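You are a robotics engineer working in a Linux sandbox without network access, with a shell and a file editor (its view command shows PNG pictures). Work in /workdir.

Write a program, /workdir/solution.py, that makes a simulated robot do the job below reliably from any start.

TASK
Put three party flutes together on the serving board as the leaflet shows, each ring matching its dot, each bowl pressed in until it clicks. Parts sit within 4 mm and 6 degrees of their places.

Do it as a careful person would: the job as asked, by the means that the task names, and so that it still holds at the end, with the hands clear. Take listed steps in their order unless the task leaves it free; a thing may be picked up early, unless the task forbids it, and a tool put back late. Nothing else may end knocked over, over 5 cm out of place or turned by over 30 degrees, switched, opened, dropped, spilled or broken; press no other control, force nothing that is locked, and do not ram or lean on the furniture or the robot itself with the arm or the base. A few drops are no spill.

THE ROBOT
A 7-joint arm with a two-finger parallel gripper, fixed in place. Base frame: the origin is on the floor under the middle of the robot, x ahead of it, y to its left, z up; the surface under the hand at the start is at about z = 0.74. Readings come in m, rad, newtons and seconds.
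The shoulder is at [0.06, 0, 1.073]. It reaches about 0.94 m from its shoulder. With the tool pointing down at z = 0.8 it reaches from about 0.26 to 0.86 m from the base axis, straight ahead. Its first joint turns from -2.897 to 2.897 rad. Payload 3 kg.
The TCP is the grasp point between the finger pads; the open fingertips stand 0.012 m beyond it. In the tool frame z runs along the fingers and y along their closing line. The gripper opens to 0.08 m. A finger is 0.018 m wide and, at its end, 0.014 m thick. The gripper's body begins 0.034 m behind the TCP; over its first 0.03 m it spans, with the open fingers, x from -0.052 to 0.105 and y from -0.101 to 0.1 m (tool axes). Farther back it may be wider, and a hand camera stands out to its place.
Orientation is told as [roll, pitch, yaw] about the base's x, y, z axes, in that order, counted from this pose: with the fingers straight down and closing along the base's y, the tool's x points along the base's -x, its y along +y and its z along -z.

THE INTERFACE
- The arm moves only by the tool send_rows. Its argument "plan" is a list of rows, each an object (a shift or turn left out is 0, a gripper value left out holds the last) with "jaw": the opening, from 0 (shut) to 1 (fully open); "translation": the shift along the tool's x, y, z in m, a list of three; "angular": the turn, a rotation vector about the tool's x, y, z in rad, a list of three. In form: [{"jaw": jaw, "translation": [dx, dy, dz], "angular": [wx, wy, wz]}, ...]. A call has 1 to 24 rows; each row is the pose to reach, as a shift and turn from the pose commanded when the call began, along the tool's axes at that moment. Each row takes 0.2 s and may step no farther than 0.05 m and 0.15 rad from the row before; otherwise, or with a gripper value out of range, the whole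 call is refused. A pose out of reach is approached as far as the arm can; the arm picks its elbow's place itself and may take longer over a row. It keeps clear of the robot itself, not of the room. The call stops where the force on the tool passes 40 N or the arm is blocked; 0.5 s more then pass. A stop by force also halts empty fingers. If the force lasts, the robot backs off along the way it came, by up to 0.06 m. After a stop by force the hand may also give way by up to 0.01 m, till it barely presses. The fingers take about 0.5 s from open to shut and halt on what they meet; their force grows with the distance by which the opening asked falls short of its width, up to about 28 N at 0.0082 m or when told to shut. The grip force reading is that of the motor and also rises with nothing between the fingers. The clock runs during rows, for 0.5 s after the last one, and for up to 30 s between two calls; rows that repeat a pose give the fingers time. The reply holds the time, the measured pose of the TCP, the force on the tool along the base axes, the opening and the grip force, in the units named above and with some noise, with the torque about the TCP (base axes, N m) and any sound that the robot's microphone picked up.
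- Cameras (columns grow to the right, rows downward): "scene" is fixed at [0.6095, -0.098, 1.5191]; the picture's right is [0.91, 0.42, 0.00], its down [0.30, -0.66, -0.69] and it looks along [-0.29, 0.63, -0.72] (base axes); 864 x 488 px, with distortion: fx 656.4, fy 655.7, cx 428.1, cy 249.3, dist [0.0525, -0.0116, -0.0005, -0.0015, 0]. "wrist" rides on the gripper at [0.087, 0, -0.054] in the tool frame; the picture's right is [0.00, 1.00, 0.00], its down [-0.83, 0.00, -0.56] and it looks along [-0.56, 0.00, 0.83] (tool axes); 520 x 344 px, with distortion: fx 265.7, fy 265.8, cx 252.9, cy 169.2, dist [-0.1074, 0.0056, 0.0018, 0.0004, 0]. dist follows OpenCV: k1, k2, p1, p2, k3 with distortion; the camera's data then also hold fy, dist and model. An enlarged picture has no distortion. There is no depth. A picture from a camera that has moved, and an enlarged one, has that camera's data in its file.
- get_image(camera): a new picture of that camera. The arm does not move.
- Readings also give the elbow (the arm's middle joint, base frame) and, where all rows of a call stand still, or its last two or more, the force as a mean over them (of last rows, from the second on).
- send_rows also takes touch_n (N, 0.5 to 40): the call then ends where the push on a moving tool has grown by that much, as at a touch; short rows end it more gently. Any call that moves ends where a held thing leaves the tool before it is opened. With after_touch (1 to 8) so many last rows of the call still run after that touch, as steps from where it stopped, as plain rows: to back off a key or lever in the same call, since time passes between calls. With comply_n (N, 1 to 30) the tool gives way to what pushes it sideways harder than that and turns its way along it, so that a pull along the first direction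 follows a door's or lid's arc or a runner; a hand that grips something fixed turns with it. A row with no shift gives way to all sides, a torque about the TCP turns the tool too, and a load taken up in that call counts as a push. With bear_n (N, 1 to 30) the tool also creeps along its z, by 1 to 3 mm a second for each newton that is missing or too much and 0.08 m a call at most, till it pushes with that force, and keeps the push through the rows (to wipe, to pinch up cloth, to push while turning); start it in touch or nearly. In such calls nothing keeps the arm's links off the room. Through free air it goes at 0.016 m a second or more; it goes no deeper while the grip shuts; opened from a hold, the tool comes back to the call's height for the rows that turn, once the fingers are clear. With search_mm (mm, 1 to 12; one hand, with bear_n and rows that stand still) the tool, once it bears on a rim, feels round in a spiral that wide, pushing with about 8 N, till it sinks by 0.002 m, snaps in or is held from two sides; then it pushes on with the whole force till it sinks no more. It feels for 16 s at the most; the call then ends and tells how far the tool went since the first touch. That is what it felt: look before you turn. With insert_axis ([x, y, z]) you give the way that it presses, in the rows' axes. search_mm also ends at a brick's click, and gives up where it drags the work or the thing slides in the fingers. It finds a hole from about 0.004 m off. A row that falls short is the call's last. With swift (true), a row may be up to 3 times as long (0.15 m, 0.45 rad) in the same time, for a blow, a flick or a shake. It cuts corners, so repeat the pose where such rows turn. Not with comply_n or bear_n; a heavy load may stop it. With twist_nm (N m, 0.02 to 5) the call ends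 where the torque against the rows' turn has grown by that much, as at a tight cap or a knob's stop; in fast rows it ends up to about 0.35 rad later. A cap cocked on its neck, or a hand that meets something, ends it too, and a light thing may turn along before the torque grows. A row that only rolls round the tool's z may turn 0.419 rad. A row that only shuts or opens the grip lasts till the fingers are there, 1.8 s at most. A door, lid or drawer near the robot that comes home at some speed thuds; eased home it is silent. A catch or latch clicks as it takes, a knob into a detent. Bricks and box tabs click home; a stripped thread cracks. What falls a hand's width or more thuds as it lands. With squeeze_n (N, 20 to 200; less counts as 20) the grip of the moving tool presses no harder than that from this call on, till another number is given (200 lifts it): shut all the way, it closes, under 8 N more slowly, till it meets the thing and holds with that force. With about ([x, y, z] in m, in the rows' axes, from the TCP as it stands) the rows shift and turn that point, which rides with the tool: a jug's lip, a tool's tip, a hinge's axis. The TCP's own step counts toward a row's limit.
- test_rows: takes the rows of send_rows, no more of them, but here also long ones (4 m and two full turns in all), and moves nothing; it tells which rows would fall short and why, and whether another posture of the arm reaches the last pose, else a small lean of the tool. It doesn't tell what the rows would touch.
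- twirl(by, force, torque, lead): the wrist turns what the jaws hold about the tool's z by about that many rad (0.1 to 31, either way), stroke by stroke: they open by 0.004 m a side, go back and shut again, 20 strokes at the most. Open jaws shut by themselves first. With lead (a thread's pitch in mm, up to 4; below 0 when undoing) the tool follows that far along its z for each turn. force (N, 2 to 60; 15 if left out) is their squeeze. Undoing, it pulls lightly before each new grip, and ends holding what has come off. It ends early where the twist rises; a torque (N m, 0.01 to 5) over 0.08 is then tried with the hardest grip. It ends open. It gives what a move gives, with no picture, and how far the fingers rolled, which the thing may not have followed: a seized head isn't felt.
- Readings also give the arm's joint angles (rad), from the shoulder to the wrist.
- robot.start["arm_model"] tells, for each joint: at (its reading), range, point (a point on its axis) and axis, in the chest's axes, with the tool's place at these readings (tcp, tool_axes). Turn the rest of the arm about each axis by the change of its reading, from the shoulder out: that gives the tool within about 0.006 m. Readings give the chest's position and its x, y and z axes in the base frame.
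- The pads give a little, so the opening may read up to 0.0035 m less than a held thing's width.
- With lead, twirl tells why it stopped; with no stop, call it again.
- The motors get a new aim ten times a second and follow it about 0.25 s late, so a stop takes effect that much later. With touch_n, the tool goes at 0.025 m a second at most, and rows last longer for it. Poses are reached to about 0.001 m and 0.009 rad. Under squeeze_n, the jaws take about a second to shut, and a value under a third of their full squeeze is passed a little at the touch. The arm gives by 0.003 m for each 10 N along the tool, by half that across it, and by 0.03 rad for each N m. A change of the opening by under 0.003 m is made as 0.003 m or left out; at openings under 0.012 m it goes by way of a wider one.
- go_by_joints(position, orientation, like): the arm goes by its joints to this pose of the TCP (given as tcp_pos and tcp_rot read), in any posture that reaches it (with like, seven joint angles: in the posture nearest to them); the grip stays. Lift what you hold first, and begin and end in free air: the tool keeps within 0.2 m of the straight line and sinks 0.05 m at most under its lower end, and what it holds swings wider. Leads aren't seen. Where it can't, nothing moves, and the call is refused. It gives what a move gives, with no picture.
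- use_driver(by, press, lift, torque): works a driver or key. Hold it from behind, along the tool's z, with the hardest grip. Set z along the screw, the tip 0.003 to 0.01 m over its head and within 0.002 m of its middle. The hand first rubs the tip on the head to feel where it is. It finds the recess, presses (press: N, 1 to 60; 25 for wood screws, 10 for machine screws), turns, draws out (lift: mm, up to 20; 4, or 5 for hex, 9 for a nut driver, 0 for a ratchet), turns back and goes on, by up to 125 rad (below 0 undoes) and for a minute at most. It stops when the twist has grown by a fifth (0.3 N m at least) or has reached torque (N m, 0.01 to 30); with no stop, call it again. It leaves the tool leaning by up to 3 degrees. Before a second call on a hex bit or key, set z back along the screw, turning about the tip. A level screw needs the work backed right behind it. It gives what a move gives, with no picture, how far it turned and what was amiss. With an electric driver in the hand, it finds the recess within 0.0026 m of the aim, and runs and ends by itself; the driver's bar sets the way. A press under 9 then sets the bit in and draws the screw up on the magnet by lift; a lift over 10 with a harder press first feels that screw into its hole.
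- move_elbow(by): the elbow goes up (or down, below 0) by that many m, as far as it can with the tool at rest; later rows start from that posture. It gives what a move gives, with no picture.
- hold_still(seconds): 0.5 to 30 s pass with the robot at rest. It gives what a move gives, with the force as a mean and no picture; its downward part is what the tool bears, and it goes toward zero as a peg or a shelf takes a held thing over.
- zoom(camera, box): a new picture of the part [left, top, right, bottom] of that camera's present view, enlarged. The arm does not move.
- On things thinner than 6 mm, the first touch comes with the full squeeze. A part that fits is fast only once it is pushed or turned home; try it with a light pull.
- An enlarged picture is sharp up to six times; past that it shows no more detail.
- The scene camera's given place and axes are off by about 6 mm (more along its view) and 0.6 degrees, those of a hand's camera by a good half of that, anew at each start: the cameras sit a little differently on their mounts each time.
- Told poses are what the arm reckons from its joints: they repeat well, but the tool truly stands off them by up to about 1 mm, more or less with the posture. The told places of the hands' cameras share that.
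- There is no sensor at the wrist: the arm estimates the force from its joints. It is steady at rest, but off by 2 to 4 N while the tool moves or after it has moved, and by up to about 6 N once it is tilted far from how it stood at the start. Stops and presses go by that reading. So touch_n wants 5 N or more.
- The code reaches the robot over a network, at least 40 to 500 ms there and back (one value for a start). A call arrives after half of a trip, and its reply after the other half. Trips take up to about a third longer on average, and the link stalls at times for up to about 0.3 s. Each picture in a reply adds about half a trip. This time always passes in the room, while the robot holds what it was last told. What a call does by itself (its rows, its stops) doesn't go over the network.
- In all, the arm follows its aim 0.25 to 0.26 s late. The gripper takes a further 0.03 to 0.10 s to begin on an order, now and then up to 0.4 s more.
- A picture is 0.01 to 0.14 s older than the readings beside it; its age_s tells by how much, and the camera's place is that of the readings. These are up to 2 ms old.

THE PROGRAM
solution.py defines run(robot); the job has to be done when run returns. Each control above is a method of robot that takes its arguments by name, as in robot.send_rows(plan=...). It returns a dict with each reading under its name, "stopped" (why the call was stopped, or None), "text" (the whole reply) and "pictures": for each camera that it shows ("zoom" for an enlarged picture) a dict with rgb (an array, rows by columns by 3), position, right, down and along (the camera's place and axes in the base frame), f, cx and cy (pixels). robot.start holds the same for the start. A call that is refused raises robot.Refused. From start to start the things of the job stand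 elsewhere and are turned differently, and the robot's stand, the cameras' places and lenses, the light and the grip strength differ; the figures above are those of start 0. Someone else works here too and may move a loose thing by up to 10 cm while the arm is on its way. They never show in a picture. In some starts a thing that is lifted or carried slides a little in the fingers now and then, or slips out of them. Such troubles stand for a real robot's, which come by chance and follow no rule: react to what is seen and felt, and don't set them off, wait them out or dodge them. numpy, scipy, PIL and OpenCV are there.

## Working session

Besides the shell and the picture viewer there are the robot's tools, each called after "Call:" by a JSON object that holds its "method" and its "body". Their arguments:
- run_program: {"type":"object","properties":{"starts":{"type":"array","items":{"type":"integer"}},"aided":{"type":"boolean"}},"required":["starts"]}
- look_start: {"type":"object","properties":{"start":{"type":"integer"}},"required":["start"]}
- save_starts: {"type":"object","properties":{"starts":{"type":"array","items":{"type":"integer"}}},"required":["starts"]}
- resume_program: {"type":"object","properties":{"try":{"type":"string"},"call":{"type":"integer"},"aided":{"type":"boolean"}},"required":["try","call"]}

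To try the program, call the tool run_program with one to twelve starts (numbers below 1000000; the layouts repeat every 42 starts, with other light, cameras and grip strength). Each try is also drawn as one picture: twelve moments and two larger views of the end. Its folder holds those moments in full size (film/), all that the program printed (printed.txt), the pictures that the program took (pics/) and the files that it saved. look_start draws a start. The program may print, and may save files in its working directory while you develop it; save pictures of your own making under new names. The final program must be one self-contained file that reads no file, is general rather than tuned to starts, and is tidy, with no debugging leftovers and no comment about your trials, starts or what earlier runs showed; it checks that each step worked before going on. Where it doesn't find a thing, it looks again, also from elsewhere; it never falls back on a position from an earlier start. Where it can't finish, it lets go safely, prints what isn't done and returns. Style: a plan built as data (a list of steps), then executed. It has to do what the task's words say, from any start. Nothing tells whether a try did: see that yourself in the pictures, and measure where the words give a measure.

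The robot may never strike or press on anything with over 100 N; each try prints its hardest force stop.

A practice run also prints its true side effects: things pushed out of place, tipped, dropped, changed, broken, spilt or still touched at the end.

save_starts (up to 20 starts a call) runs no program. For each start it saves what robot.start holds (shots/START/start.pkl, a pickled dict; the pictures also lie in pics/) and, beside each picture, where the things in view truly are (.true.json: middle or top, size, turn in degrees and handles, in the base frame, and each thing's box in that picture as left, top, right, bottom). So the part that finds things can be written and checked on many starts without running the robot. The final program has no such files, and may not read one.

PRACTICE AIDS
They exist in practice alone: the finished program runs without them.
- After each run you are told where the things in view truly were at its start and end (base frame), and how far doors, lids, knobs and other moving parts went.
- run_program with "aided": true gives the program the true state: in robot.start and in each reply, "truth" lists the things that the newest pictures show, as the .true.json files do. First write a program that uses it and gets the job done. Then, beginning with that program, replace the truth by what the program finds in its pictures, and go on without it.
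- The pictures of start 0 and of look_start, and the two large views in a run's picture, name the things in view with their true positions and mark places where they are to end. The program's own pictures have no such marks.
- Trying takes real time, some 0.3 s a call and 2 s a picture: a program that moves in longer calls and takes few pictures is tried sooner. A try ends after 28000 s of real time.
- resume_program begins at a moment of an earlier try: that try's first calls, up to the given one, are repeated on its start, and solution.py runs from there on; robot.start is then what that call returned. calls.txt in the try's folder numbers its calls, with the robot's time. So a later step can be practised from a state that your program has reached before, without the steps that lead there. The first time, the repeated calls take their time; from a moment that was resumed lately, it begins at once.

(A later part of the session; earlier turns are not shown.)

```bash
cd /workdir && cat src/g_job.py
```

```text
# ---------------------------------------------------------------- the job

SIDE_GRIP_HEIGHT = 0.055                   # leaves the hand clear of the table and, upside down, of the board
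TRIES, MOST_STOPS = 8, 4

# Where to feel for a hole, ahead and aside of where it should be, in units of the play that it leaves.
PECKS = [(0, 0)] + [radius * heading(first + sixth * np.pi / 3)[:2]
                    for radius, first in ((1, 0), (2, 0), (1.73, np.pi / 6)) for sixth in (0, 3, 1, 4, 2, 5)]
PLAY = {"foot": 0.0017, "ring": 0.0025, "bowl": 0.0025}


def grip_on(part, height, lean, ahead=0.002):
    """The part in the tool frame, with this height of its axis between the pads."""
    axis = np.array([np.sin(lean), 0, -np.cos(lean)])
    return replace(part, base=ahead * UP - height * axis, axis=axis)


def grips(part, makeshift):
    """The ways to hold a part, each with its cost. A makeshift grip only serves to stand it up elsewhere."""
    leans, slants = (0, 0.25, -0.25, 0.5, -0.45, 0.8, 1.05), (0, 0.2, -0.2, 0.4, -0.4, 0.7, -0.7)
    if not makeshift:
        if part.kind == "bowl":
            return [(0.0, grip_on(part, SIDE_GRIP_HEIGHT, np.pi / 2))]
        heights = [0.023 if part.kind == "foot" else 0.002 + 0.01 * np.cos(lean) + 0.009 * abs(np.sin(lean))
                   for lean in leans]
        return [(abs(lean), grip_on(part, height, lean)) for height, lean in zip(heights, leans)]
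    if part.kind == "foot":
        return [(abs(slant), grip_on(part, 0.021, side * 1.3 + slant, 0.0065)) for side in (-1, 1) for slant in slants]
    if part.kind == "ring":
        return [(abs(slant), grip_on(part, part.shape.waist, 1.4 + slant)) for slant in slants]
    if part.standing:
        return [(abs(lean), grip_on(part, 0.138, lean)) for lean in leans]
    return [(abs(slant), grip_on(part, height, np.pi / 2 + slant)) for height in (0.03, 0.07, 0.118) for slant in slants]


def opening_for(grip):
    by_stem = grip.kind == "foot" or np.linalg.norm(grip.base) > 0.1
    return 0.04 if by_stem else 0.05 if grip.kind == "ring" else OPEN


def sideways(grip):
    return grip.kind == "bowl" and grip.axis[0] > 0.95 and abs(grip.base[0] + SIDE_GRIP_HEIGHT) < 0.025


def stand_off(pose, grip):
    """The pose before a grasp from which the wrist camera shows the whole part."""
    return pose.shifted(pose.axes @ [0.025 if sideways(grip) else 0, 0, -0.055])


def visit(grip, pose, hover):
    """The poses for setting a part down: over its seat, nearly in it, and away from it."""
    level = sideways(grip)
    away = [pose.shifted(rise * UP - 0.06 * pose.axes[:, 2]) for rise in ((0.01, 0.1) if level else (0,))]
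    return [pose.shifted((hover + 0.012) * UP), pose.shifted((0.002 if level else 0) * UP)] + away


class Job:
    """The steps of the job."""

    def __init__(self, robot):
        self.hand = Hand(robot)
        pictures = robot.start["pictures"]
        scene = self.hand.view_of(pictures["scene"], "scene") if "scene" in pictures else self.hand.look("scene")
        self.room = Room(scene)
        board = find_board(scene, self.room.table + Board.SIZE[2])
        if board:
            self.room.centre = (self.room.centre + board.frame.place) / 2
        self.clicked = set()
        self.lost = []                     # sorts of which the last search left some missing
        self.shunned = []                  # postures that the arm failed to reach
        self.inspected = None              # what stood on the board when it was last looked over
        self.board_known = False

    # ---- getting about

    def planner(self, opening):
        return Planner(self.hand.arm, self.room, self.hand.joints, opening, self.hand.held)

    def plan(self, options, opening=None):
        opening = self.hand.opening + 0.016 if self.hand.held else opening or OPEN
        return self.planner(opening).best(options, self.shunned)

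    def cross(self, route):
        self.hand.go(route.rise)
        if not route.by_joints:
            self.hand.go(route.crossing, None if self.hand.held else OPEN)
        elif not self.hand.swing(route.crossing):
            self.shunned = self.shunned[-2:] + self.hand.arm.follow(route.crossing[-1], route.descent)[-1:]
            raise Setback("the arm did not reach its posture")

    def descend(self, route, opening=None):
        """Come down at the end of a route, slowly where the hand is low, and come to rest."""
        hand = self.hand
        high = [pose for pose in route.descent
                if hand_balls(pose, hand.opening, hand.held)[:, 2].min() > self.room.table + 0.06]
        hand.go(high + (high[-1:] or [hand.aim]), opening)
        hand.creep(route.descent[len(high):])

    def look_at(self, point, aside=0.0, elevation=1.25, distance=0.4):
        """A wrist picture of a point from about this direction, or None where the arm finds no such place."""
        options = [Option(abs(yaw) + 2 * abs(tilt) + 5 * abs(step),
                          [sight(point, bearing(point) + aside + yaw, elevation + tilt, distance + step)])
                   for yaw in (0, -0.3, 0.3, -0.7, 0.7) for tilt in (0, -0.2, 0.2, -0.4)
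                   for step in (0, -0.05, 0.05, 0.1, 0.17)]
        route = self.plan(options)
        if route is None:
            return None
        self.cross(route)
        self.descend(route, None if self.hand.held else OPEN)
        return self.hand.look()

    # ---- finding things

    def sweep(self):
        """Wrist pictures of the table: the middle of the work first, then farther out and from other sides."""
        middle = bearing(self.room.centre)
        side = 1 if bearing(self.hand.pose.place) > middle else -1
        for angle, reach, aside in ((0.5, 0.66, 0), (0, 0.66, 0), (-0.5, 0.66, 0), (-0.3, 0.75, -0.8),
                                    (-0.3, 0.75, 0.8), (0.3, 0.75, 0.8), (0.3, 0.75, -0.8),
                                    (0.95, 0.7, 0), (0, 0.45, 0), (-0.95, 0.7, 0)):
            view = self.look_at(reach * heading(middle + side * angle) + self.room.table * UP, aside, 1.3, 0.5)
            if view:
                yield view

    def survey(self):
        """Find the board and the parts, map the free table and put the cameras' told places right."""
        room, views = self.room, []
        for view in self.sweep():
            views.append(view)
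            room.board = room.board or find_board(view, room.table + Board.SIZE[2])
            room.observe(view)
            room.chart(view)
            if len(views) >= 3 and room.board and not room.missing(None):
                break
        if not room.board:
            raise Setback("the serving board was not found")
        room.measure_room()
        self.calibrate_wrist()
        self.calibrate_scene()
        self.board_known = True
        for view in views:
            view.remount(self.hand.mounts["wrist"])
            room.observe(view)
        room.observe(self.hand.look("scene"), fixed=True)
        for view in views:
            room.chart(view)
        room.measure_room()

    def calibrate_wrist(self):
        """Fit the wrist camera's mount, the board and the table's height to views of the dots from all round."""
        room, views, boards = self.room, [], []
        for aside, elevation, distance in ((-1.3, 1.1, 0.36), (0, 0.95, 0.2), (1.4, 1.35, 0.22), (2.8, 1.0, 0.22)):
            view = self.look_at(room.board.frame.place, aside, elevation, distance)
            board = view and find_board(view, room.table + Board.SIZE[2])
            if view:
                room.observe(view)
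                room.chart(view)
            if board:
                if boards and np.linalg.norm(board.frame.place - boards[-1].frame.place) > 0.025:
                    room.board = board
                    raise Setback("the board moved")
                room.board = board
                views.append(view)
                boards.append(board)
        if len(views) < 2:
            raise Setback("the board's dots were not seen from enough sides")

        def build(values):
            self.hand.mounts["wrist"] = values[:6] * [0.004, 0.004, 0.007, 0.007, 0.007, 0.01]
            for view in views:
                view.remount(self.hand.mounts["wrist"])
            return boards[0].nudged(values[6:9] * [0.01, 0.01, 0.001], 0.1 * values[9])

        board = build(adjust(views, lambda values: build(values).dots, 10, (0.02, 0.01, 0.004, 0.002)))
        if np.mean([view.support(dot) for view in views for dot in board.dots]) < 0.75:
            self.hand.mounts["wrist"] = np.zeros(6)
            raise Setback("the views of the board do not agree")
        room.board, room.table = board, board.frame.place[2] - Board.SIZE[2]

    def calibrate_scene(self):
        """Turn the scene camera's told axes so that it shows the things where the wrist camera found them."""
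        room, view = self.room, self.hand.look("scene")
        margin, votes = 24, 0
        for colour in TINTS:
            expected = view.cover([thing for thing in room.loose + room.board.dots if thing.colour == colour])
            seen = np.pad(view.mask(colour), margin).astype(np.float32)
            votes = votes + cv2.matchTemplate(seen, expected.astype(np.float32), cv2.TM_CCORR) / (expected.sum() + 50)
        right, down = (np.array(cv2.minMaxLoc(votes)[3]) - margin) / view.focal
        rough = self.hand.mounts["scene"] + [0, 0, 0, down, -right, 0]

        def build(values):
            self.hand.mounts["scene"] = rough + values * 0.003
            view.remount(self.hand.mounts["scene"])
            return room.loose + room.board.dots

        build(adjust([view], build, 6, (0.006, 0.003)))

    def inspect_board(self):
        """Look at the board from over its dots: where it lies now, and whether all that was put on it still is."""
        room = self.room
        over_dots = bearing(room.board.frame.axes[:, 1]) - bearing(room.board.frame.place)
        near = (self.look_at(room.board.frame.place, over_dots + aside, 1.3, 0.36) for aside in (0, 1.2, -1.2))
        for view in itertools.chain(filter(None, near), self.sweep()):
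            boards = filter(None, [fit_board([view], room.board), find_board(view, room.table + Board.SIZE[2])])
            board = next((board for board in boards if board.colours == room.board.colours
                          and np.median([view.support(dot) for dot in board.dots]) > 0.6), None)
            if not board:
                continue
            moved = np.linalg.norm(board.corners() - room.board.corners(), axis=1).max()
            room.board = board if moved > 0.003 else room.board
            if moved > 0.12:
                return self.inspect_board()
            for step in itertools.product(("bowl", "ring", "foot"), COLOURS):
                verdict = self.sits(view, step)
                if verdict is not None:
                    room.seated = room.seated | {step} if verdict else room.seated - {step}
            self.clicked &= room.seated
            room.observe(view, self.hand.load)
            room.measure_room()
            self.board_known, self.inspected = True, set(room.seated)
            return
        raise Setback("the serving board was not found")

    def sits(self, view, step):
        """True where a view shows a part in its place, False where it shows the place empty, else None."""
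        seat = self.room.board.seat(*step)
        before = [thing for thing in self.room.seats + self.room.loose + [self.hand.load]
                  if thing and view.depth(thing.middle) < view.depth(seat.middle) - 0.002]
        whole = view.cover([seat])
        shown = (whole & ~view.hidden & ~view.cover(before, 0.001)) > 0
        if not shown.sum() > 0.3 * whole.sum() > 20:
            return None
        if view.mask(seat.colour)[shown].mean() < 0.15:
            return False
        seen = fit([view], seat, STANDING) if seat.kind == "ring" else match(view, seat, SEATED)[0]
        return True if seen.agrees_with(seat) and view.support(seen) > 0.3 else None

    def examine(self, sort, place):
        """Find a part that may lie anyhow near a place, from two sides."""
        room, views, rays = self.room, [], []
        known = room.loose + room.seats + room.board.dots
        for aside in (0.9, -0.9, 0.0):
            view = self.look_at(place, aside, 1.05, 0.3) if len(views) < 2 else None
            pixels = list(room.suspects(view, sort, known)) if view else []
            if pixels:
                views.append(view)
                rays.append(unit(view.rays(min(pixels, key=lambda p: np.linalg.norm(p - view.project(place))))))
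        if len(views) < 2:
            return None
        across = [np.eye(3) - np.outer(ray, ray) for ray in rays]
        middle = np.linalg.lstsq(sum(across), sum(a @ view.camera.place for a, view in zip(across, views)), rcond=None)[0]
        axes = [UP, -UP] + [np.cos(rise) * heading(angle) + np.sin(rise) * UP
                            for rise in (-0.6, 0, 0.5, 1.0) for angle in full_circle(20)]
        guesses = [Thing(*sort, middle - SHAPES[sort[0]].waist * axis, axis) for axis in axes]

        def overlap(thing):
            return sum((2.0 * view.mask(thing.colour)[view.cover([thing]) > view.hidden] - 1).sum() for view in views)

        def support(thing):
            return np.mean([view.support(thing) for view in views])

        thing = max((fit(views, guess, ANYHOW, reaches=(0.02, 0.01, 0.005, 0.002))
                     for guess in sorted(guesses, key=overlap)[-6:]), key=support)
        if thing.kind == "ring" and thing.axis[2] < 0:
            thing = replace(thing, base=thing.at(thing.shape.length), axis=-thing.axis)
        resting = room.at_rest(thing)
        resting = fit(views, resting, STANDING if resting.standing else LYING)
        if support(resting) > support(thing) - 0.12 and room.board.distance(np.vstack(resting.surface(16))).min() > -0.002:
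            thing = resting
        lowest = np.vstack(thing.surface(16))[:, 2].min() - room.table
        return thing if support(thing) > 0.45 and -0.008 < lowest < 0.05 else None

    def search(self, sorts):
        """Look for missing parts: first around the hand, then all over the table."""
        room, tried = self.room, []
        below = np.r_[self.hand.pose.place[:2], room.table]
        for view in itertools.chain(filter(None, [self.look_at(below, 0, 1.3, 0.45)]), self.sweep()):
            room.observe(view)
            for sort in sorts:
                pixels = room.suspects(view, sort, room.loose + room.seats + room.board.dots)
                for place in [view.on_level(pixel, room.table + 0.02) for pixel in pixels]:
                    fresh = all(other != sort or np.linalg.norm(place - spot) > 0.04 for other, spot in tried)
                    if fresh and sort in room.missing(None) and room.read(room.to_clutter, place[None]) > -0.01:
                        tried.append((sort, place))
                        thing = self.examine(sort, place)
                        if thing:
                            room.enter(thing)
            if not set(sorts) & set(room.missing(None)):
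                break
        else:
            room.mistaken.clear()
        room.measure_room()

    def watch(self, wrist=True):
        """Take note of anything that has been moved; tell whether there is."""
        room, scene = self.room, self.hand.look("scene")
        changed = room.observe(scene, self.hand.load, fixed=True)
        if room.gone(scene, room.board.dots, fixed=True):
            room.in_scene -= set(room.board.dots)
            self.board_known = False
            raise Setback("the board seems to have moved")
        if wrist:
            changed |= room.observe(self.hand.look(), self.hand.load)
        return changed

    # ---- picking up and putting down

    def fitness(self, grip, seat):
        """What it will cost to put a part that is held like this onto its seat."""
        planner = Planner(self.hand.arm, self.room, self.hand.joints, opening_for(grip) - 0.005, grip)
        options = [Option(0.0, visit(grip, pose, 0.02)) for pose in all_round(grip, seat, 16)]
        return next((min(cost, 6) for cost, _, _ in planner.ranked(options)), 6)

    def pick(self, parts, ways):
        """Take up the handiest of these parts in one of these ways; tell whether any could be got at."""
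        hand, room = self.hand, self.room
        options = [Option(cost + 0.4 * (1 + pose.axes[2, 2]), [stand_off(pose, grip), pose], part, grip)
                   for part in parts for cost, grip in ways
                   for pose in all_round(grip, part, 48 if sideways(grip) else 24)]
        opening = max(opening_for(grip) for _, grip in ways)
        route = self.plan(options, opening)
        if route is None:
            return False
        part, grip = route.option.part, route.option.grip
        self.cross(route)
        if self.watch():
            raise Setback("something has been moved")
        room.forget(part)
        self.descend(route, opening)
        view = hand.look()
        seen = fit([view], part, STANDING if part.axis[2] == 1 else LYING)
        room.remember(seen)
        if view.support(seen) < 0.5:
            room.forget(seen)
            if (view.presence(part) or 0) > 0.5:
                room.mistaken.append(part)
            raise Setback(f"the {part.kind} is not as it was seen")
        if np.linalg.norm(seen.middle - part.middle) > 0.008:
            raise Setback(f"the {part.kind} is not where it was seen")
        part, _ = match(view, seen, NEARBY)
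        goal = holding(grip, part, route.option.poses[-1].axes)
        hand.creep(hand.aim.line_to(goal.shifted(0.002 * UP), 0.02))
        hand.settle(goal, within=0.0007)
        hand.grip(0.0)
        room.forget(seen)
        if hand.opening < 0.006:
            raise Setback(f"the fingers missed the {part.kind}")
        hand.hold(part)
        return True

    def fetch(self, seat):
        """Take up a part for this seat, first one that has strayed onto the board."""
        room = self.room
        if room.missing(None) not in ([], self.lost) or not room.parts(seat.sort):
            seated = set(room.seated)
            self.search(room.missing(None))
            self.lost = room.missing(None)
            if room.seated != seated:
                raise Setback("a part has turned up in its place")
        parts = room.parts(seat.sort)
        parts = [part for part in parts if room.board.distance(part.base) < 0.005 or not part.standing] or parts
        if not parts:
            self.board_known = False
            raise Setback(f"no {seat.colour} {seat.kind} was found")
        ways = grips(seat, makeshift=False)
        if self.pick(parts, [(cost + (len(ways) > 1 and self.fitness(grip, seat)), grip) for cost, grip in ways]):
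            return
        gaps = {thing: min(np.linalg.norm(thing.base - part.base) for part in parts)
                for thing in room.loose if thing.kind == "bowl" or not thing.standing}
        for thing in sorted((thing for thing in gaps if gaps[thing] < 0.16), key=gaps.get):
            for _, ways in itertools.groupby(grips(thing, makeshift=True), lambda way: opening_for(way[1])):
                if self.pick([thing], list(ways)):
                    self.put_aside()
                    raise Setback(f"a {thing.kind} had to be put elsewhere first")
        for part in parts:
            room.forget(part)
        room.mistaken += parts
        raise Setback(f"the {seat.kind} cannot be got at")

    def check_grip(self):
        """See how the part sits in the fingers now: it may have slid along, or even swung round."""
        hand = self.hand
        view, load, across = hand.look(), hand.load, hand.pose.axes[:, 1]
        frame = Pose(hand.pose.place, np.column_stack([np.cross(across, load.axis), across, load.axis]))
        (slid, fair), (swung, better) = (match(view, load, freedom, frame) for freedom in (SLID[load.kind], SWUNG))
        hand.hold(swung if better > (1.18 if load.kind == "bowl" else 1.4) * fair else slid)

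    def carry(self, seats, hover):
        """Bring the held part over the handiest of these seats, given with their costs; return that seat."""
        hand = self.hand
        for _ in range(3):
            route = self.plan([Option(cost, visit(hand.held, pose, hover), seat) for cost, seat in seats
                               for pose in all_round(hand.held, seat, 16 if cost else 48)])
            if route is None:
                return None
            self.cross(route)
            if self.watch(wrist=False):
                continue
            self.descend(route)
            self.check_grip()
            seat = route.option.part
            poses = visit(hand.held, holding(hand.held, seat, hand.pose.axes), hover)
            if self.planner(hand.opening + 0.016).cost_of(hand.joints, poses) < np.inf:
                self.line_up(seat, hover)
                return seat
        return None

    def line_up(self, seat, hover):
        """Hold the part exactly over a nearby seat."""
        hand = self.hand
        pose = holding(hand.held, seat, hand.pose.axes)
        hand.settle(pose.shifted(hover * UP), hand.held.at(seat.shape.length if seat.axis[2] < -0.9 else 0))

    def lower(self, seat, beyond):
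        """Lower the held part onto its seat till it touches; return how far above the seat it ends."""
        hand = self.hand
        hand.shift((seat.base[2] - hand.load.base[2] - beyond) * UP, 0.003, touch_n=TOUCH)
        return hand.load.base[2] - seat.base[2]

    def let_go(self):
        """Open the fingers and draw back to where the wrist camera shows the part."""
        hand = self.hand
        level = sideways(hand.held)
        hand.release()
        hand.shift(-0.06 * hand.pose.axes[:, 2] + (0.01 if level else 0) * UP, 0.02)

    def put_aside(self):
        """Put the held part on a free spot: upright, else lying or at a slant from which it falls upright."""
        hand, room, seats = self.hand, self.room, []
        slants, drop = ((np.pi / 2,), 0.0) if hand.held.kind == "bowl" else ((0.5, 0.8, 1.0), 0.01)
        leanings = [(0, 0)] + list(itertools.product(slants, full_circle(8)))
        for (rank, spot), (slant, angle) in itertools.product(enumerate(room.free_spots(hand.pose.place)), leanings):
            seat = replace(hand.held, base=spot, axis=turn(slant * heading(angle)) @ UP)
            shift = np.r_[(spot - seat.middle)[:2], room.table + drop - np.vstack(seat.surface(24))[:, 2].min()]
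            seats.append((0.2 * rank + 5 * slant, replace(seat, base=spot + shift)))
        seat = self.carry(seats, 0.006)
        if not seat:
            raise Setback(f"there is no place to put the {hand.held.kind} down")
        self.lower(seat, drop + 0.012)
        self.let_go()
        room.remember(room.at_rest(seat))

    # ---- assembling

    def insert(self, step):
        """Put the held part into its place, and try again close by where it lands on an edge."""
        hand, (kind, _) = self.hand, step
        seat = self.room.board.seat(*step)
        depth = {"foot": Board.RECESS_DEPTH, "ring": SHAPES["foot"].length - RING_REST, "bowl": PIN_LENGTH}[kind]
        hover = depth + 0.005
        for count, (ahead, aside) in enumerate(PECKS if self.carry([(0, seat)], hover) else ()):
            across = hand.pose.axes[:, 1]
            offset = PLAY[kind] * (ahead * np.cross(across, UP) + aside * across)
            if count:
                self.line_up(replace(seat, base=seat.base + offset), hover)
            hand.sounds.clear()
            if self.lower(seat, 0.0 if kind == "ring" else 0.001) > min(0.5 * depth, 0.006):
                hand.shift(0.006 * UP)
            elif kind != "bowl" or self.press_in(step):
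                return
            else:
                hand.shift(hover * UP)
                break
        self.put_aside()
        self.board_known = False
        raise Setback(f"the {kind} did not go into its place")

    def press(self, step, travel):
        """Push down in small steps till a click is heard, then ease off; return the greatest force."""
        hand = self.hand
        floor, forces = hand.pose.place[2] - travel, [hand.force[2]]
        while not hand.sounds and forces[-1] < HARDEST_PRESS and hand.pose.place[2] > floor and len(forces) < 15:
            hand.shift(-0.0015 * UP)
            forces.append(hand.force[2])
        if any(word in sound for sound in hand.sounds for word in ("snap", "click")):
            self.clicked.add(step)
        hand.shift(max(hand.pose.place[2] - hand.aim.place[2], 0) * UP)
        return max(forces)

    def press_in(self, step):
        """Press the held bowl in; tell whether it clicked, or at least stands in the foot and may be let go."""
        hand, seat = self.hand, self.room.board.seat(*step)
        force = self.press(step, hand.load.base[2] - seat.base[2] + 0.002)
        if step in self.clicked:
            return True
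        self.board_known = False
        self.check_grip()
        aside = hand.load.at(seat.shape.length) - seat.at(seat.shape.length)
        return force > KNOCK and np.linalg.norm(aside[:2]) < 0.0045

    def fit_part(self, kind, colour):
        """Put a foot, a ring or a bowl in its place at the dot of this colour."""
        hand, room, step = self.hand, self.room, (kind, colour)
        seat = room.board.seat(*step)
        if hand.held and (hand.held.sort != seat.sort or kind == "bowl" and not sideways(hand.held)):
            self.put_aside()
        if not hand.held:
            self.fetch(seat)
        self.insert(step)
        room.seated.add(step)
        self.let_go()
        if not self.sits(hand.look(), step):
            room.seated.discard(step)
            self.board_known = False
            raise Setback(f"the {kind} was not seen in its place")

    def press_home(self, colour):
        """Press a bowl that has not clicked yet by its rim, from above."""
        hand, room, step = self.hand, self.room, ("bowl", colour)
        rim = room.board.seat(*step).base
        opening = 2 * SHAPES["bowl"].radius - 0.017
        route = self.plan([Option(0.0, [Pose(rim + 0.024 * UP, turn(yaw * UP) @ FINGERS_DOWN)])
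                           for yaw in full_circle(24)], opening)
        if route is None:
            raise Setback("the bowl's rim cannot be got at")
        self.cross(route)
        self.descend(route, opening)
        hand.settle(route.option.poses[0])
        hand.sounds.clear()
        hand.shift(-0.016 * UP, 0.002, touch_n=TOUCH)
        self.press(step, 0.008)
        hand.shift(0.04 * UP)
        if step not in self.clicked:
            self.board_known = False
            raise Setback("the bowl did not click")

    def stand_clear(self):
        """Put down what is still held and lift the hand clear of everything."""
        hand = self.hand
        if hand.held:
            try:
                self.put_aside()
            except Setback:
                if hand.held:
                    hand.shift((self.room.table - hand.pose.place[2]) * UP, 0.005, touch_n=TOUCH)
                    hand.release()
        rise = self.planner(hand.opening).climb(hand.joints, HIGH_LEVELS[1])
        hand.send([hand.arm.tool(joints) for joints in rise[1:]])


@dataclass(frozen=True)
class Step:
    """A line of the plan: what to do, how to tell that it is done, and the flute that it belongs to."""
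    name: str
    do: Callable
    done: Callable
    flute: str = None


def build_plan(job):
    room = job.room
    first, _, last = (np.linalg.norm(dot.base[:2]) for dot in room.board.dots)
    order = room.board.colours[::1 if first > last else -1]        # from the far end to the near one
    plan = [Step("look the board over", job.inspect_board, lambda: job.board_known)]
    for kind, colour in itertools.product(("foot", "ring", "bowl"), order):
        step = (kind, colour)
        plan.append(Step(f"put the {kind} at the {colour} dot", partial(job.fit_part, *step),
                         lambda step=step: step in room.seated, colour))
        if kind == "bowl":
            plan.append(Step(f"press the bowl at the {colour} dot till it clicks", partial(job.press_home, colour),
                             lambda step=step: step in job.clicked, colour))
    return plan + [Step("look the flutes over", job.inspect_board, lambda: job.inspected == room.seated)]


def execute(job, plan):
    """Always work on the first step that is not done; return those that are left."""
    setbacks = Counter()
    while True:
        left = [step for step in plan if not step.done()]
        hopeless = {step.flute for step in left if setbacks[step] >= TRIES}
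        step = next((step for step in left if step.flute not in hopeless), None)
        if step is None or None in hopeless or job.hand.stops >= MOST_STOPS:
            return left
        try:
            step.do()
        except (Setback, job.hand.robot.Refused) as reason:
            setbacks[step] += 1
            print(f"{step.name}: {reason}")


def run(robot):
    job = Job(robot)
    left = execute(job, [Step("find the board and the parts", job.survey, lambda: job.board_known)])
    if not left:
        left = execute(job, build_plan(job))
    job.stand_clear()
    print("Not done: " + "; ".join(step.name for step in left) if left else "The three flutes are put together.")
```

```bash
cd /workdir && cat src/c_arm.py src/d_room.py
```

```text
# ---------------------------------------------------------------- the arm's model

OPEN = 0.08
LENS = np.array([0.087, 0.0, -0.054])      # the wrist camera in the tool frame
LENS_SLANT = 0.598                         # between the camera's view and the tool's z
POST = np.array([[-0.175, 0.16, 0.7], [-0.175, 0.16, 1.7]])     # on the robot's own stand

# The hand as boxes in the tool frame: the ranges of x, y and z.
HAND = [((-0.025, 0.025), (-0.102, 0.102), (-0.060, -0.034)),
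        ((-0.032, 0.032), (-0.104, 0.104), (-0.140, -0.060)),
        ((-0.052, -0.028), (-0.018, 0.018), (-0.082, -0.041)),
        ((0.030, 0.072), (-0.006, 0.006), (-0.100, -0.068)),
        ((0.070, 0.105), (-0.015, 0.015), (-0.077, -0.040))]
WRIST = np.array([[0, 0, z, 0.048] for z in np.linspace(-0.25, -0.125, 6)])


def hand_boxes(opening):
    boxes = list(HAND)
    for side in (-1, 1):
        for half_width, inner, outer, z in ((0.009, 0, 0.015, (-0.007, 0.012)),
                                            (0.0105, 0.008, 0.027, (-0.034, -0.007))):
            y = (side * (opening / 2 + inner), side * (opening / 2 + outer))
            boxes.append(((-half_width, half_width), y, z))
    return boxes


@lru_cache(maxsize=32)
def hand_skin(opening):
    """Points about a centimetre apart all over the hand, in the tool frame."""
    skin = []
    for box in hand_boxes(opening):
        lines = [np.linspace(a, b, int(abs(b - a) / 0.013) + 2) for a, b in box]
        lattice = np.stack(np.meshgrid(*lines, indexing="ij"), axis=-1)
        on_skin = np.ones(lattice.shape[:3], bool)
        on_skin[1:-1, 1:-1, 1:-1] = False
        skin.append(lattice[on_skin])
    return np.vstack(skin)


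def hand_balls(pose, opening, held=None):
    """The hand and what it holds as rows of (x, y, z, radius)."""
    points = np.vstack([hand_skin(round(opening, 3))] + (held.surface(10) if held else []))
    balls = np.vstack([np.pad(points, ((0, 0), (0, 1))), WRIST])
    return np.column_stack([pose.out(balls[:, :3]), balls[:, 3]])


def turns(axis, angles):
    return Rotation.from_rotvec(np.outer(angles, axis)).as_matrix()


def angle_about(axis, a, b):
    return np.arctan2(np.cross(a, b) @ axis, (a * b).sum(-1) - (a @ axis) * (b @ axis))


def two_turns(first, second, a, b, branch):
    """Angles x and y with turn(x * first) @ turn(y * second) @ a = b, and where they exist."""
    cosine, normal = first @ second, np.cross(first, second)
    u = (b @ first - cosine * (a @ second)) / (1 - cosine ** 2)
    v = (a @ second - cosine * (b @ first)) / (1 - cosine ** 2)
    rest = ((a * a).sum(-1) - u ** 2 - v ** 2 - 2 * u * v * cosine) / (normal @ normal)
    between = np.outer(u, first) + np.outer(v, second) + np.outer(branch * np.sqrt(rest.clip(0)), normal)
    return angle_about(first, between, b), angle_about(second, a, between), rest > 0


class Arm:
    """The arm's kinematics and bulk."""

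    def __init__(self, start):
        model = start["arm_model"]
        chest = Pose(np.array(start["chest position"]), np.array(start["chest axes"]).T)
        self.zero = np.array(model["at"])
        self.low, self.high = np.array(model["range"]).T
        self.low[3] = max(self.low[3], 0.5)        # the elbow is not to be stretched,
        self.low[5] = max(self.low[5], -0.15)      # nor the wrist bent backwards,
        self.high[5] = min(self.high[5], 2.4)      # nor the hand folded onto the forearm
        self.points = chest.out(model["point"])
        self.axes = np.array([unit(chest.axes @ axis) for axis in model["axis"]])
        self.rest = Pose(chest.out(model["tcp"]), turn(turn_vector(chest.axes @ np.array(model["tool_axes"]).T)))
        shoulder, _, upper, elbow, wrist = self.points[:5]
        hinge, along, side = self.axes[3:6]
        self.links = [(2, np.linspace(shoulder, upper, 5)[2:], 0.07),
                      (3, np.linspace(elbow - 0.055 * hinge, elbow + 0.055 * hinge, 2), 0.07),
                      (4, np.linspace(wrist - 0.3 * along, wrist, 7), 0.06),
                      (4, np.linspace(wrist - 0.18 * along, wrist, 5) + 0.075 * side, 0.058)]

    def frames(self, joints):
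        """How each link has moved from where the model was told."""
        frames, frame = [], Pose(np.zeros(3), np.eye(3))
        for point, axis, angle in zip(self.points, self.axes, joints - self.zero):
            spin = turn(axis * angle)
            frame = Pose(frame.out(point - spin @ point), frame.axes @ spin)
            frames.append(frame)
        return frames

    def tool(self, joints):
        last = self.frames(joints)[-1]
        return Pose(last.out(self.rest.place), last.axes @ self.rest.axes)

    def balls(self, joints):
        frames = self.frames(joints)
        return np.vstack([np.column_stack([frames[link].out(centres), np.full(len(centres), radius)])
                          for link, centres, radius in self.links])

    def leeway(self, joints):
        return np.minimum(joints - self.low, self.high - joints)

    def own_gap(self, joints, hand):
        """How far the hand and the forearm keep from the rest of the robot."""
        links, shoulder = self.balls(joints), self.points[0]
        upper = self.frames(joints)[2].out(self.points[2])
        tests = [(np.vstack([hand, links[-9:]]), shoulder - 0.3 * UP, shoulder, 0.13),
                 (hand, shoulder, upper, 0.09),
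                 (np.vstack([hand, links]), *POST, 0.04)]
        return min((to_segment(balls[:, :3], a, b) - balls[:, 3]).min() - radius for balls, a, b, radius in tests)

    def postures(self, pose):
        """The joint angles that reach a pose, solved for a sweep of the last joint."""
        sweep = np.linspace(self.low[6], self.high[6], 100) - self.zero[6]
        d7, wrist_branch, shoulder_branch = (grid.ravel() for grid in np.meshgrid(sweep, (-1, 1), (-1, 1)))
        axes, (shoulder, _, _, elbow, wrist, _, flange) = self.axes, self.points
        whole = pose.axes @ self.rest.axes.T
        six = whole @ turns(axes[6], -d7)
        back = shoulder - pose.place - whole @ (flange - self.rest.place) - six @ (wrist - flange)
        fore, upper = wrist - elbow, shoulder - elbow
        cosine = (fore @ fore + upper @ upper - (back ** 2).sum(1)) / (2 * np.sqrt((fore @ fore) * (upper @ upper)))
        d4 = angle_about(axes[3], fore, upper) - np.arccos(cosine.clip(-1, 1))
        d5, d6, solved = two_turns(axes[4], axes[5], np.einsum("nji,nj->ni", six, back),
                                   turns(axes[3], -d4) @ upper - fore, wrist_branch)
        three = six @ turns(axes[5], -d6) @ turns(axes[4], -d5) @ turns(axes[3], -d4)
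        d1, d2, _ = two_turns(axes[0], axes[1], axes[2], three @ axes[2], shoulder_branch)
        d3 = angle_about(axes[2], axes[3], turns(axes[1], -d2) @ turns(axes[0], -d1) @ three @ axes[3])
        middle = (self.low + self.high) / 2
        joints = self.zero + np.column_stack([d1, d2, d3, d4, d5, d6, d7])
        joints = (joints - middle + np.pi) % (2 * np.pi) - np.pi + middle
        return joints[solved & (np.abs(cosine) < 1) & (self.leeway(joints).min(1) > 0.08)]

    def follow(self, joints, poses):
        """The postures along these poses when the joints move as little as they can, as far as they get."""
        path = []
        for pose in poses:
            for _ in range(8):
                frames = self.frames(joints)
                place = frames[-1].out(self.rest.place)
                miss = np.r_[pose.place - place, turn_vector(pose.axes @ (frames[-1].axes @ self.rest.axes).T)]
                if np.abs(miss).max() < 3e-4:
                    break
                axes = np.array([frame.axes @ axis for frame, axis in zip(frames, self.axes)])
                levers = place - np.array([frame.out(point) for frame, point in zip(frames, self.points)])
                rates = np.hstack([np.cross(axes, levers), axes])
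                joints = joints + rates @ np.linalg.solve(rates.T @ rates + 1e-5 * np.eye(6), miss)
            if np.abs(miss).max() >= 3e-4 or self.leeway(joints).min() < 0.03:
                break
            path.append(joints)
        return path


# ---------------------------------------------------------------- what is known of the table

CELL = 0.01
GRID = np.stack(np.meshgrid(*[np.arange(-1.3, 1.3, CELL)] * 2, [0.0]), axis=-1)[:, :, 0]
CLUTTER_HEIGHT = 0.29                      # taken for all that is not seen to be bare table
REACH = 0.97
FARTHEST_MOVE = 0.13                       # of a thing that someone else puts elsewhere


class Room:
    """The board, the parts, and where the table is free."""

    def __init__(self, scene):
        self.table = 0.74
        self.scene_camera = scene.camera.place
        self.centre = scene.on_level(scene.centre, self.table)
        self.board = None
        self.loose = []
        self.seated = set()
        self.mistaken = []                 # sightings that a closer look did not bear out
        self.in_scene = set()              # things that the scene camera has shown
        self.bare = np.zeros(GRID.shape[:2], bool)
        self.to_clutter = self.to_brink = np.full(GRID.shape[:2], -1.0)

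    @property
    def seats(self):
        return [self.board.seat(*step) for step in sorted(self.seated)]

    def parts(self, sort):
        return [thing for thing in self.loose if thing.sort == sort]

    def missing(self, held):
        known = [thing.sort for thing in self.loose + self.seats + [held] if thing]
        return [sort for sort, count in PARTS.items() if known.count(sort) < count]

    def remember(self, thing):
        self.loose = [other for other in self.loose if other.sort != thing.sort
                      or np.linalg.norm(other.middle - thing.middle) > 1.6 * thing.shape.radius] + [thing]

    def enter(self, thing):
        """Note a part that was searched for: it may be in its place after all."""
        steps = {(thing.kind, colour) for colour in COLOURS if thing.agrees_with(self.board.seat(thing.kind, colour))}
        self.seated |= steps
        if not steps:
            self.remember(thing)

    def forget(self, thing):
        self.loose = [other for other in self.loose if other is not thing]

    def at_rest(self, thing):
        """The thing as it would come to rest on the bare table from this pose."""
        lying = thing.kind == "bowl" and thing.axis[2] < 0.9
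        axis = heading(bearing(thing.axis)) if lying else UP
        middle = np.r_[thing.middle[:2], self.table + (thing.shape.radius if lying else thing.shape.waist)]
        return replace(thing, base=middle - thing.shape.waist * axis, axis=axis)

    def plain(self, view):
        """The pixels of a view that show bare table."""
        cells = GRID + self.table * UP
        likely = (np.linalg.norm(cells - self.centre, axis=-1) < 0.5) & (self.bare if self.bare.any() else
                                                                         np.abs(np.linalg.norm(GRID, axis=-1) - 0.62) < 0.15)
        pixels = view.project(cells[likely])
        pixels = pixels[view.shows(pixels)]
        greys = view.sample(view.value, pixels) if len(pixels) > 50 else view.value
        return view.plain(np.percentile(greys, 45))

    def chart(self, view):
        """Add to the map the bare table that a view shows joined to what is known of it."""
        cells = GRID + self.table * UP
        for thing in self.loose:
            top = thing.at(thing.shape.length) + 1e-6
            nearness = to_segment(GRID.reshape(-1, 3)[:, :2], thing.base[:2], top[:2]).reshape(self.bare.shape)
            self.bare |= nearness < thing.shape.radius + 0.018
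        if self.board:
            self.bare |= self.board.distance(cells) < 0.03
        count, patches = cv2.connectedComponents(self.plain(view) & ~view.hidden, connectivity=4)
        steep = view.camera.place[2] - self.table > 0.42 * np.linalg.norm(cells - view.camera.place, axis=-1)
        pixels = view.project(cells)
        labels = ndimage.map_coordinates(patches, [pixels[..., 1], pixels[..., 0]], order=0) * steep
        joined = np.bincount(labels[self.bare], minlength=count) > 12
        self.bare |= joined[labels] & (labels > 0)

    def measure_room(self):
        """Work out how far each cell is from unknown things, and from those or the table's edge."""
        table = ndimage.binary_opening(self.bare, iterations=2)
        radii = np.linalg.norm(GRID, axis=-1)
        sectors = np.degrees(np.arctan2(GRID[..., 1], GRID[..., 0]) + np.pi).astype(int) // 2
        edge = np.full(sectors.max() + 1, 0.6)
        np.minimum.at(edge, sectors[table], radii[table])
        clutter = ndimage.binary_opening(~self.bare & (radii > edge[sectors]), np.ones((3, 3)), border_value=1)
        distance = ndimage.distance_transform_edt
        self.to_clutter = CELL * (distance(~clutter) - distance(clutter))
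        self.to_brink = CELL * distance(~clutter & (radii > edge[sectors]))

    @staticmethod
    def read(chart, points):
        cells = (points - GRID[0, 0]) / CELL
        return ndimage.map_coordinates(chart, [cells[..., 1], cells[..., 0]], order=1, mode="nearest")

    def sideroom(self):
        """A function that tells roughly how much level room balls have when they are shifted in many ways."""
        relief = np.where(self.to_clutter < 0, self.table + CLUTTER_HEIGHT, 0).astype(np.float32)
        solids = [np.vstack(thing.surface(12)) for thing in self.loose + self.seats]
        for points in sorted(solids + ([self.board.corners()] if self.board else []), key=lambda p: p[:, 2].max()):
            paint(relief, hull((points - GRID[0, 0])[:, :2] / CELL), round(points[:, 2].max(), 3))
        tops = np.unique(relief[relief > 0])
        tiers = np.array([CELL * ndimage.distance_transform_edt(relief < top) for top in tops] + [relief * 0 + 1])

        def room(balls, shifts):
            cells = np.rint((balls[:, :2] + shifts[..., None, :2] - GRID[0, 0, :2]) / CELL).astype(int)
            cells = cells.clip(0, len(GRID) - 1)
            tier = np.searchsorted(tops, balls[:, 2] - balls[:, 3] - 0.015)
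            return tiers[tier, cells[..., 1], cells[..., 0]] - balls[:, 3]

        return room

    def gaps(self, balls):
        """How much room these balls leave, beyond the least that is needed: to clutter, then to each known thing."""
        points, radii = balls[:, :3], balls[:, 3]
        heights = points[:, 2] - self.table
        gaps = [(np.maximum(self.read(self.to_clutter, points), heights - CLUTTER_HEIGHT) - radii).min(),
                (heights - radii).min() - 0.001,
                (np.linalg.norm(points - self.scene_camera, axis=1) - radii).min() - 0.05]
        if self.board:
            gaps.append((self.board.distance(points) - radii).min() - 0.002)
        for thing in self.loose + self.seats:
            rough = to_segment(points, thing.base, thing.at(thing.shape.length)) - radii - thing.shape.radius
            near = rough < 0.04
            gaps.append((thing.distance(points[near]) - radii[near]).min() - 0.004 if near.any() else rough.min())
        return np.array(gaps)

    def free_spots(self, near):
        """Roomy places on the table, the best first."""
        cells = GRID[::3, ::3].reshape(-1, 3) + self.table * UP
        room = np.minimum(self.read(self.to_brink, cells), self.board.distance(cells))
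        for thing in self.loose:
            room = np.minimum(room, thing.distance(cells))
        cost = (np.linalg.norm((cells - near)[:, :2], axis=1) - 6 * np.minimum(room, 0.15)
                + 2 * np.abs(np.linalg.norm(cells[:, :2], axis=1) - 0.6))
        return [cells[index] for index in np.argsort(cost)[:12:3] if room[index] > 0.05]

    def gone(self, view, things, fixed):
        """Those of the things whose places a view shows empty. The fixed camera may never have shown some."""
        absent = []
        for thing in things:
            presence = view.presence(thing)
            if presence is None:
                continue
            if fixed and presence > 0.65:
                self.in_scene.add(thing)
            if presence < 0.4 and (thing in self.in_scene or not fixed):
                absent.append(thing)
        return absent

    def suspects(self, view, sort, known):
        """Pixels where a part of this sort may lie on the table or the board, besides the known things."""
        shape = SHAPES[sort[0]]
        ground = self.plain(view)
        if self.board:
            paint(ground, hull(view.project(self.board.corners())), grow=2)
        alike = [thing for thing in known if thing.colour == sort[1] or {thing.colour, sort[1]} == {"red", "pink"}]
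        mask = view.mask(sort[1]) & ~view.hidden & ~view.cover(alike, 0.002)
        mask = ndimage.binary_fill_holes(cv2.morphologyEx(mask, cv2.MORPH_CLOSE, disc(1))).astype(np.uint8)
        around = np.array([heading(angle)[:2] for angle in full_circle(24)])
        for pixel, half_width in view.blobs(mask, 2):
            place = view.on_level(pixel, self.table + shape.waist)
            radius = shape.radius * view.scale(place)
            if (0.35 < half_width / radius < 2.2 and np.linalg.norm(place[:2]) < REACH
                    and view.sample(ground, pixel + (1.8 * radius + 3) * around).mean() > 0.25):
                yield pixel

    def detect(self, view, sort, known):
        """The parts of a sort that stand upright on the table in a view."""
        found = []
        for pixel in self.suspects(view, sort, known):
            if any(outside(view.outlines(thing), pixel[None])[0] < 0 for thing in found):
                continue
            waist = SHAPES[sort[0]].waist
            thing = fit([view], Thing(*sort, view.on_level(pixel, self.table + waist) - waist * UP, UP), STANDING)
            on_board = self.board and self.board.distance(thing.base) < 0.6 * thing.shape.radius
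            ruled_out = any(other.sort == sort and np.linalg.norm(other.base - thing.base) < 0.012
                            for other in found + self.mistaken)
            if (not on_board and not ruled_out and view.support(thing) > 0.62 and view.presence(thing)
                    and view.spill(thing, known + self.loose) < (0.3 if thing.kind == "bowl" else 0.12)):
                found.append(thing)
        return found

    def observe(self, view, held=None, fixed=False):
        """Bring the list of loose parts up to date with a view; tell whether any of them has moved."""
        gone = self.gone(view, self.loose, fixed)
        self.loose = [thing for thing in self.loose if thing not in gone]
        known = self.seats + [thing for thing in self.loose if not thing.standing] + ([held] if held else [])
        changed = bool(gone)
        for sort in self.missing(held) if fixed else PARTS:
            for thing in self.detect(view, sort, known + (self.board.dots if self.board else [])):
                apart = min((np.linalg.norm(other.base - thing.base) for other in self.parts(sort)), default=np.inf)
                new = apart > 0.012 and (apart < FARTHEST_MOVE or sort in self.missing(held))
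                if new or apart <= 0.012 and not fixed:
                    self.remember(thing)
                changed |= new
        return changed
```

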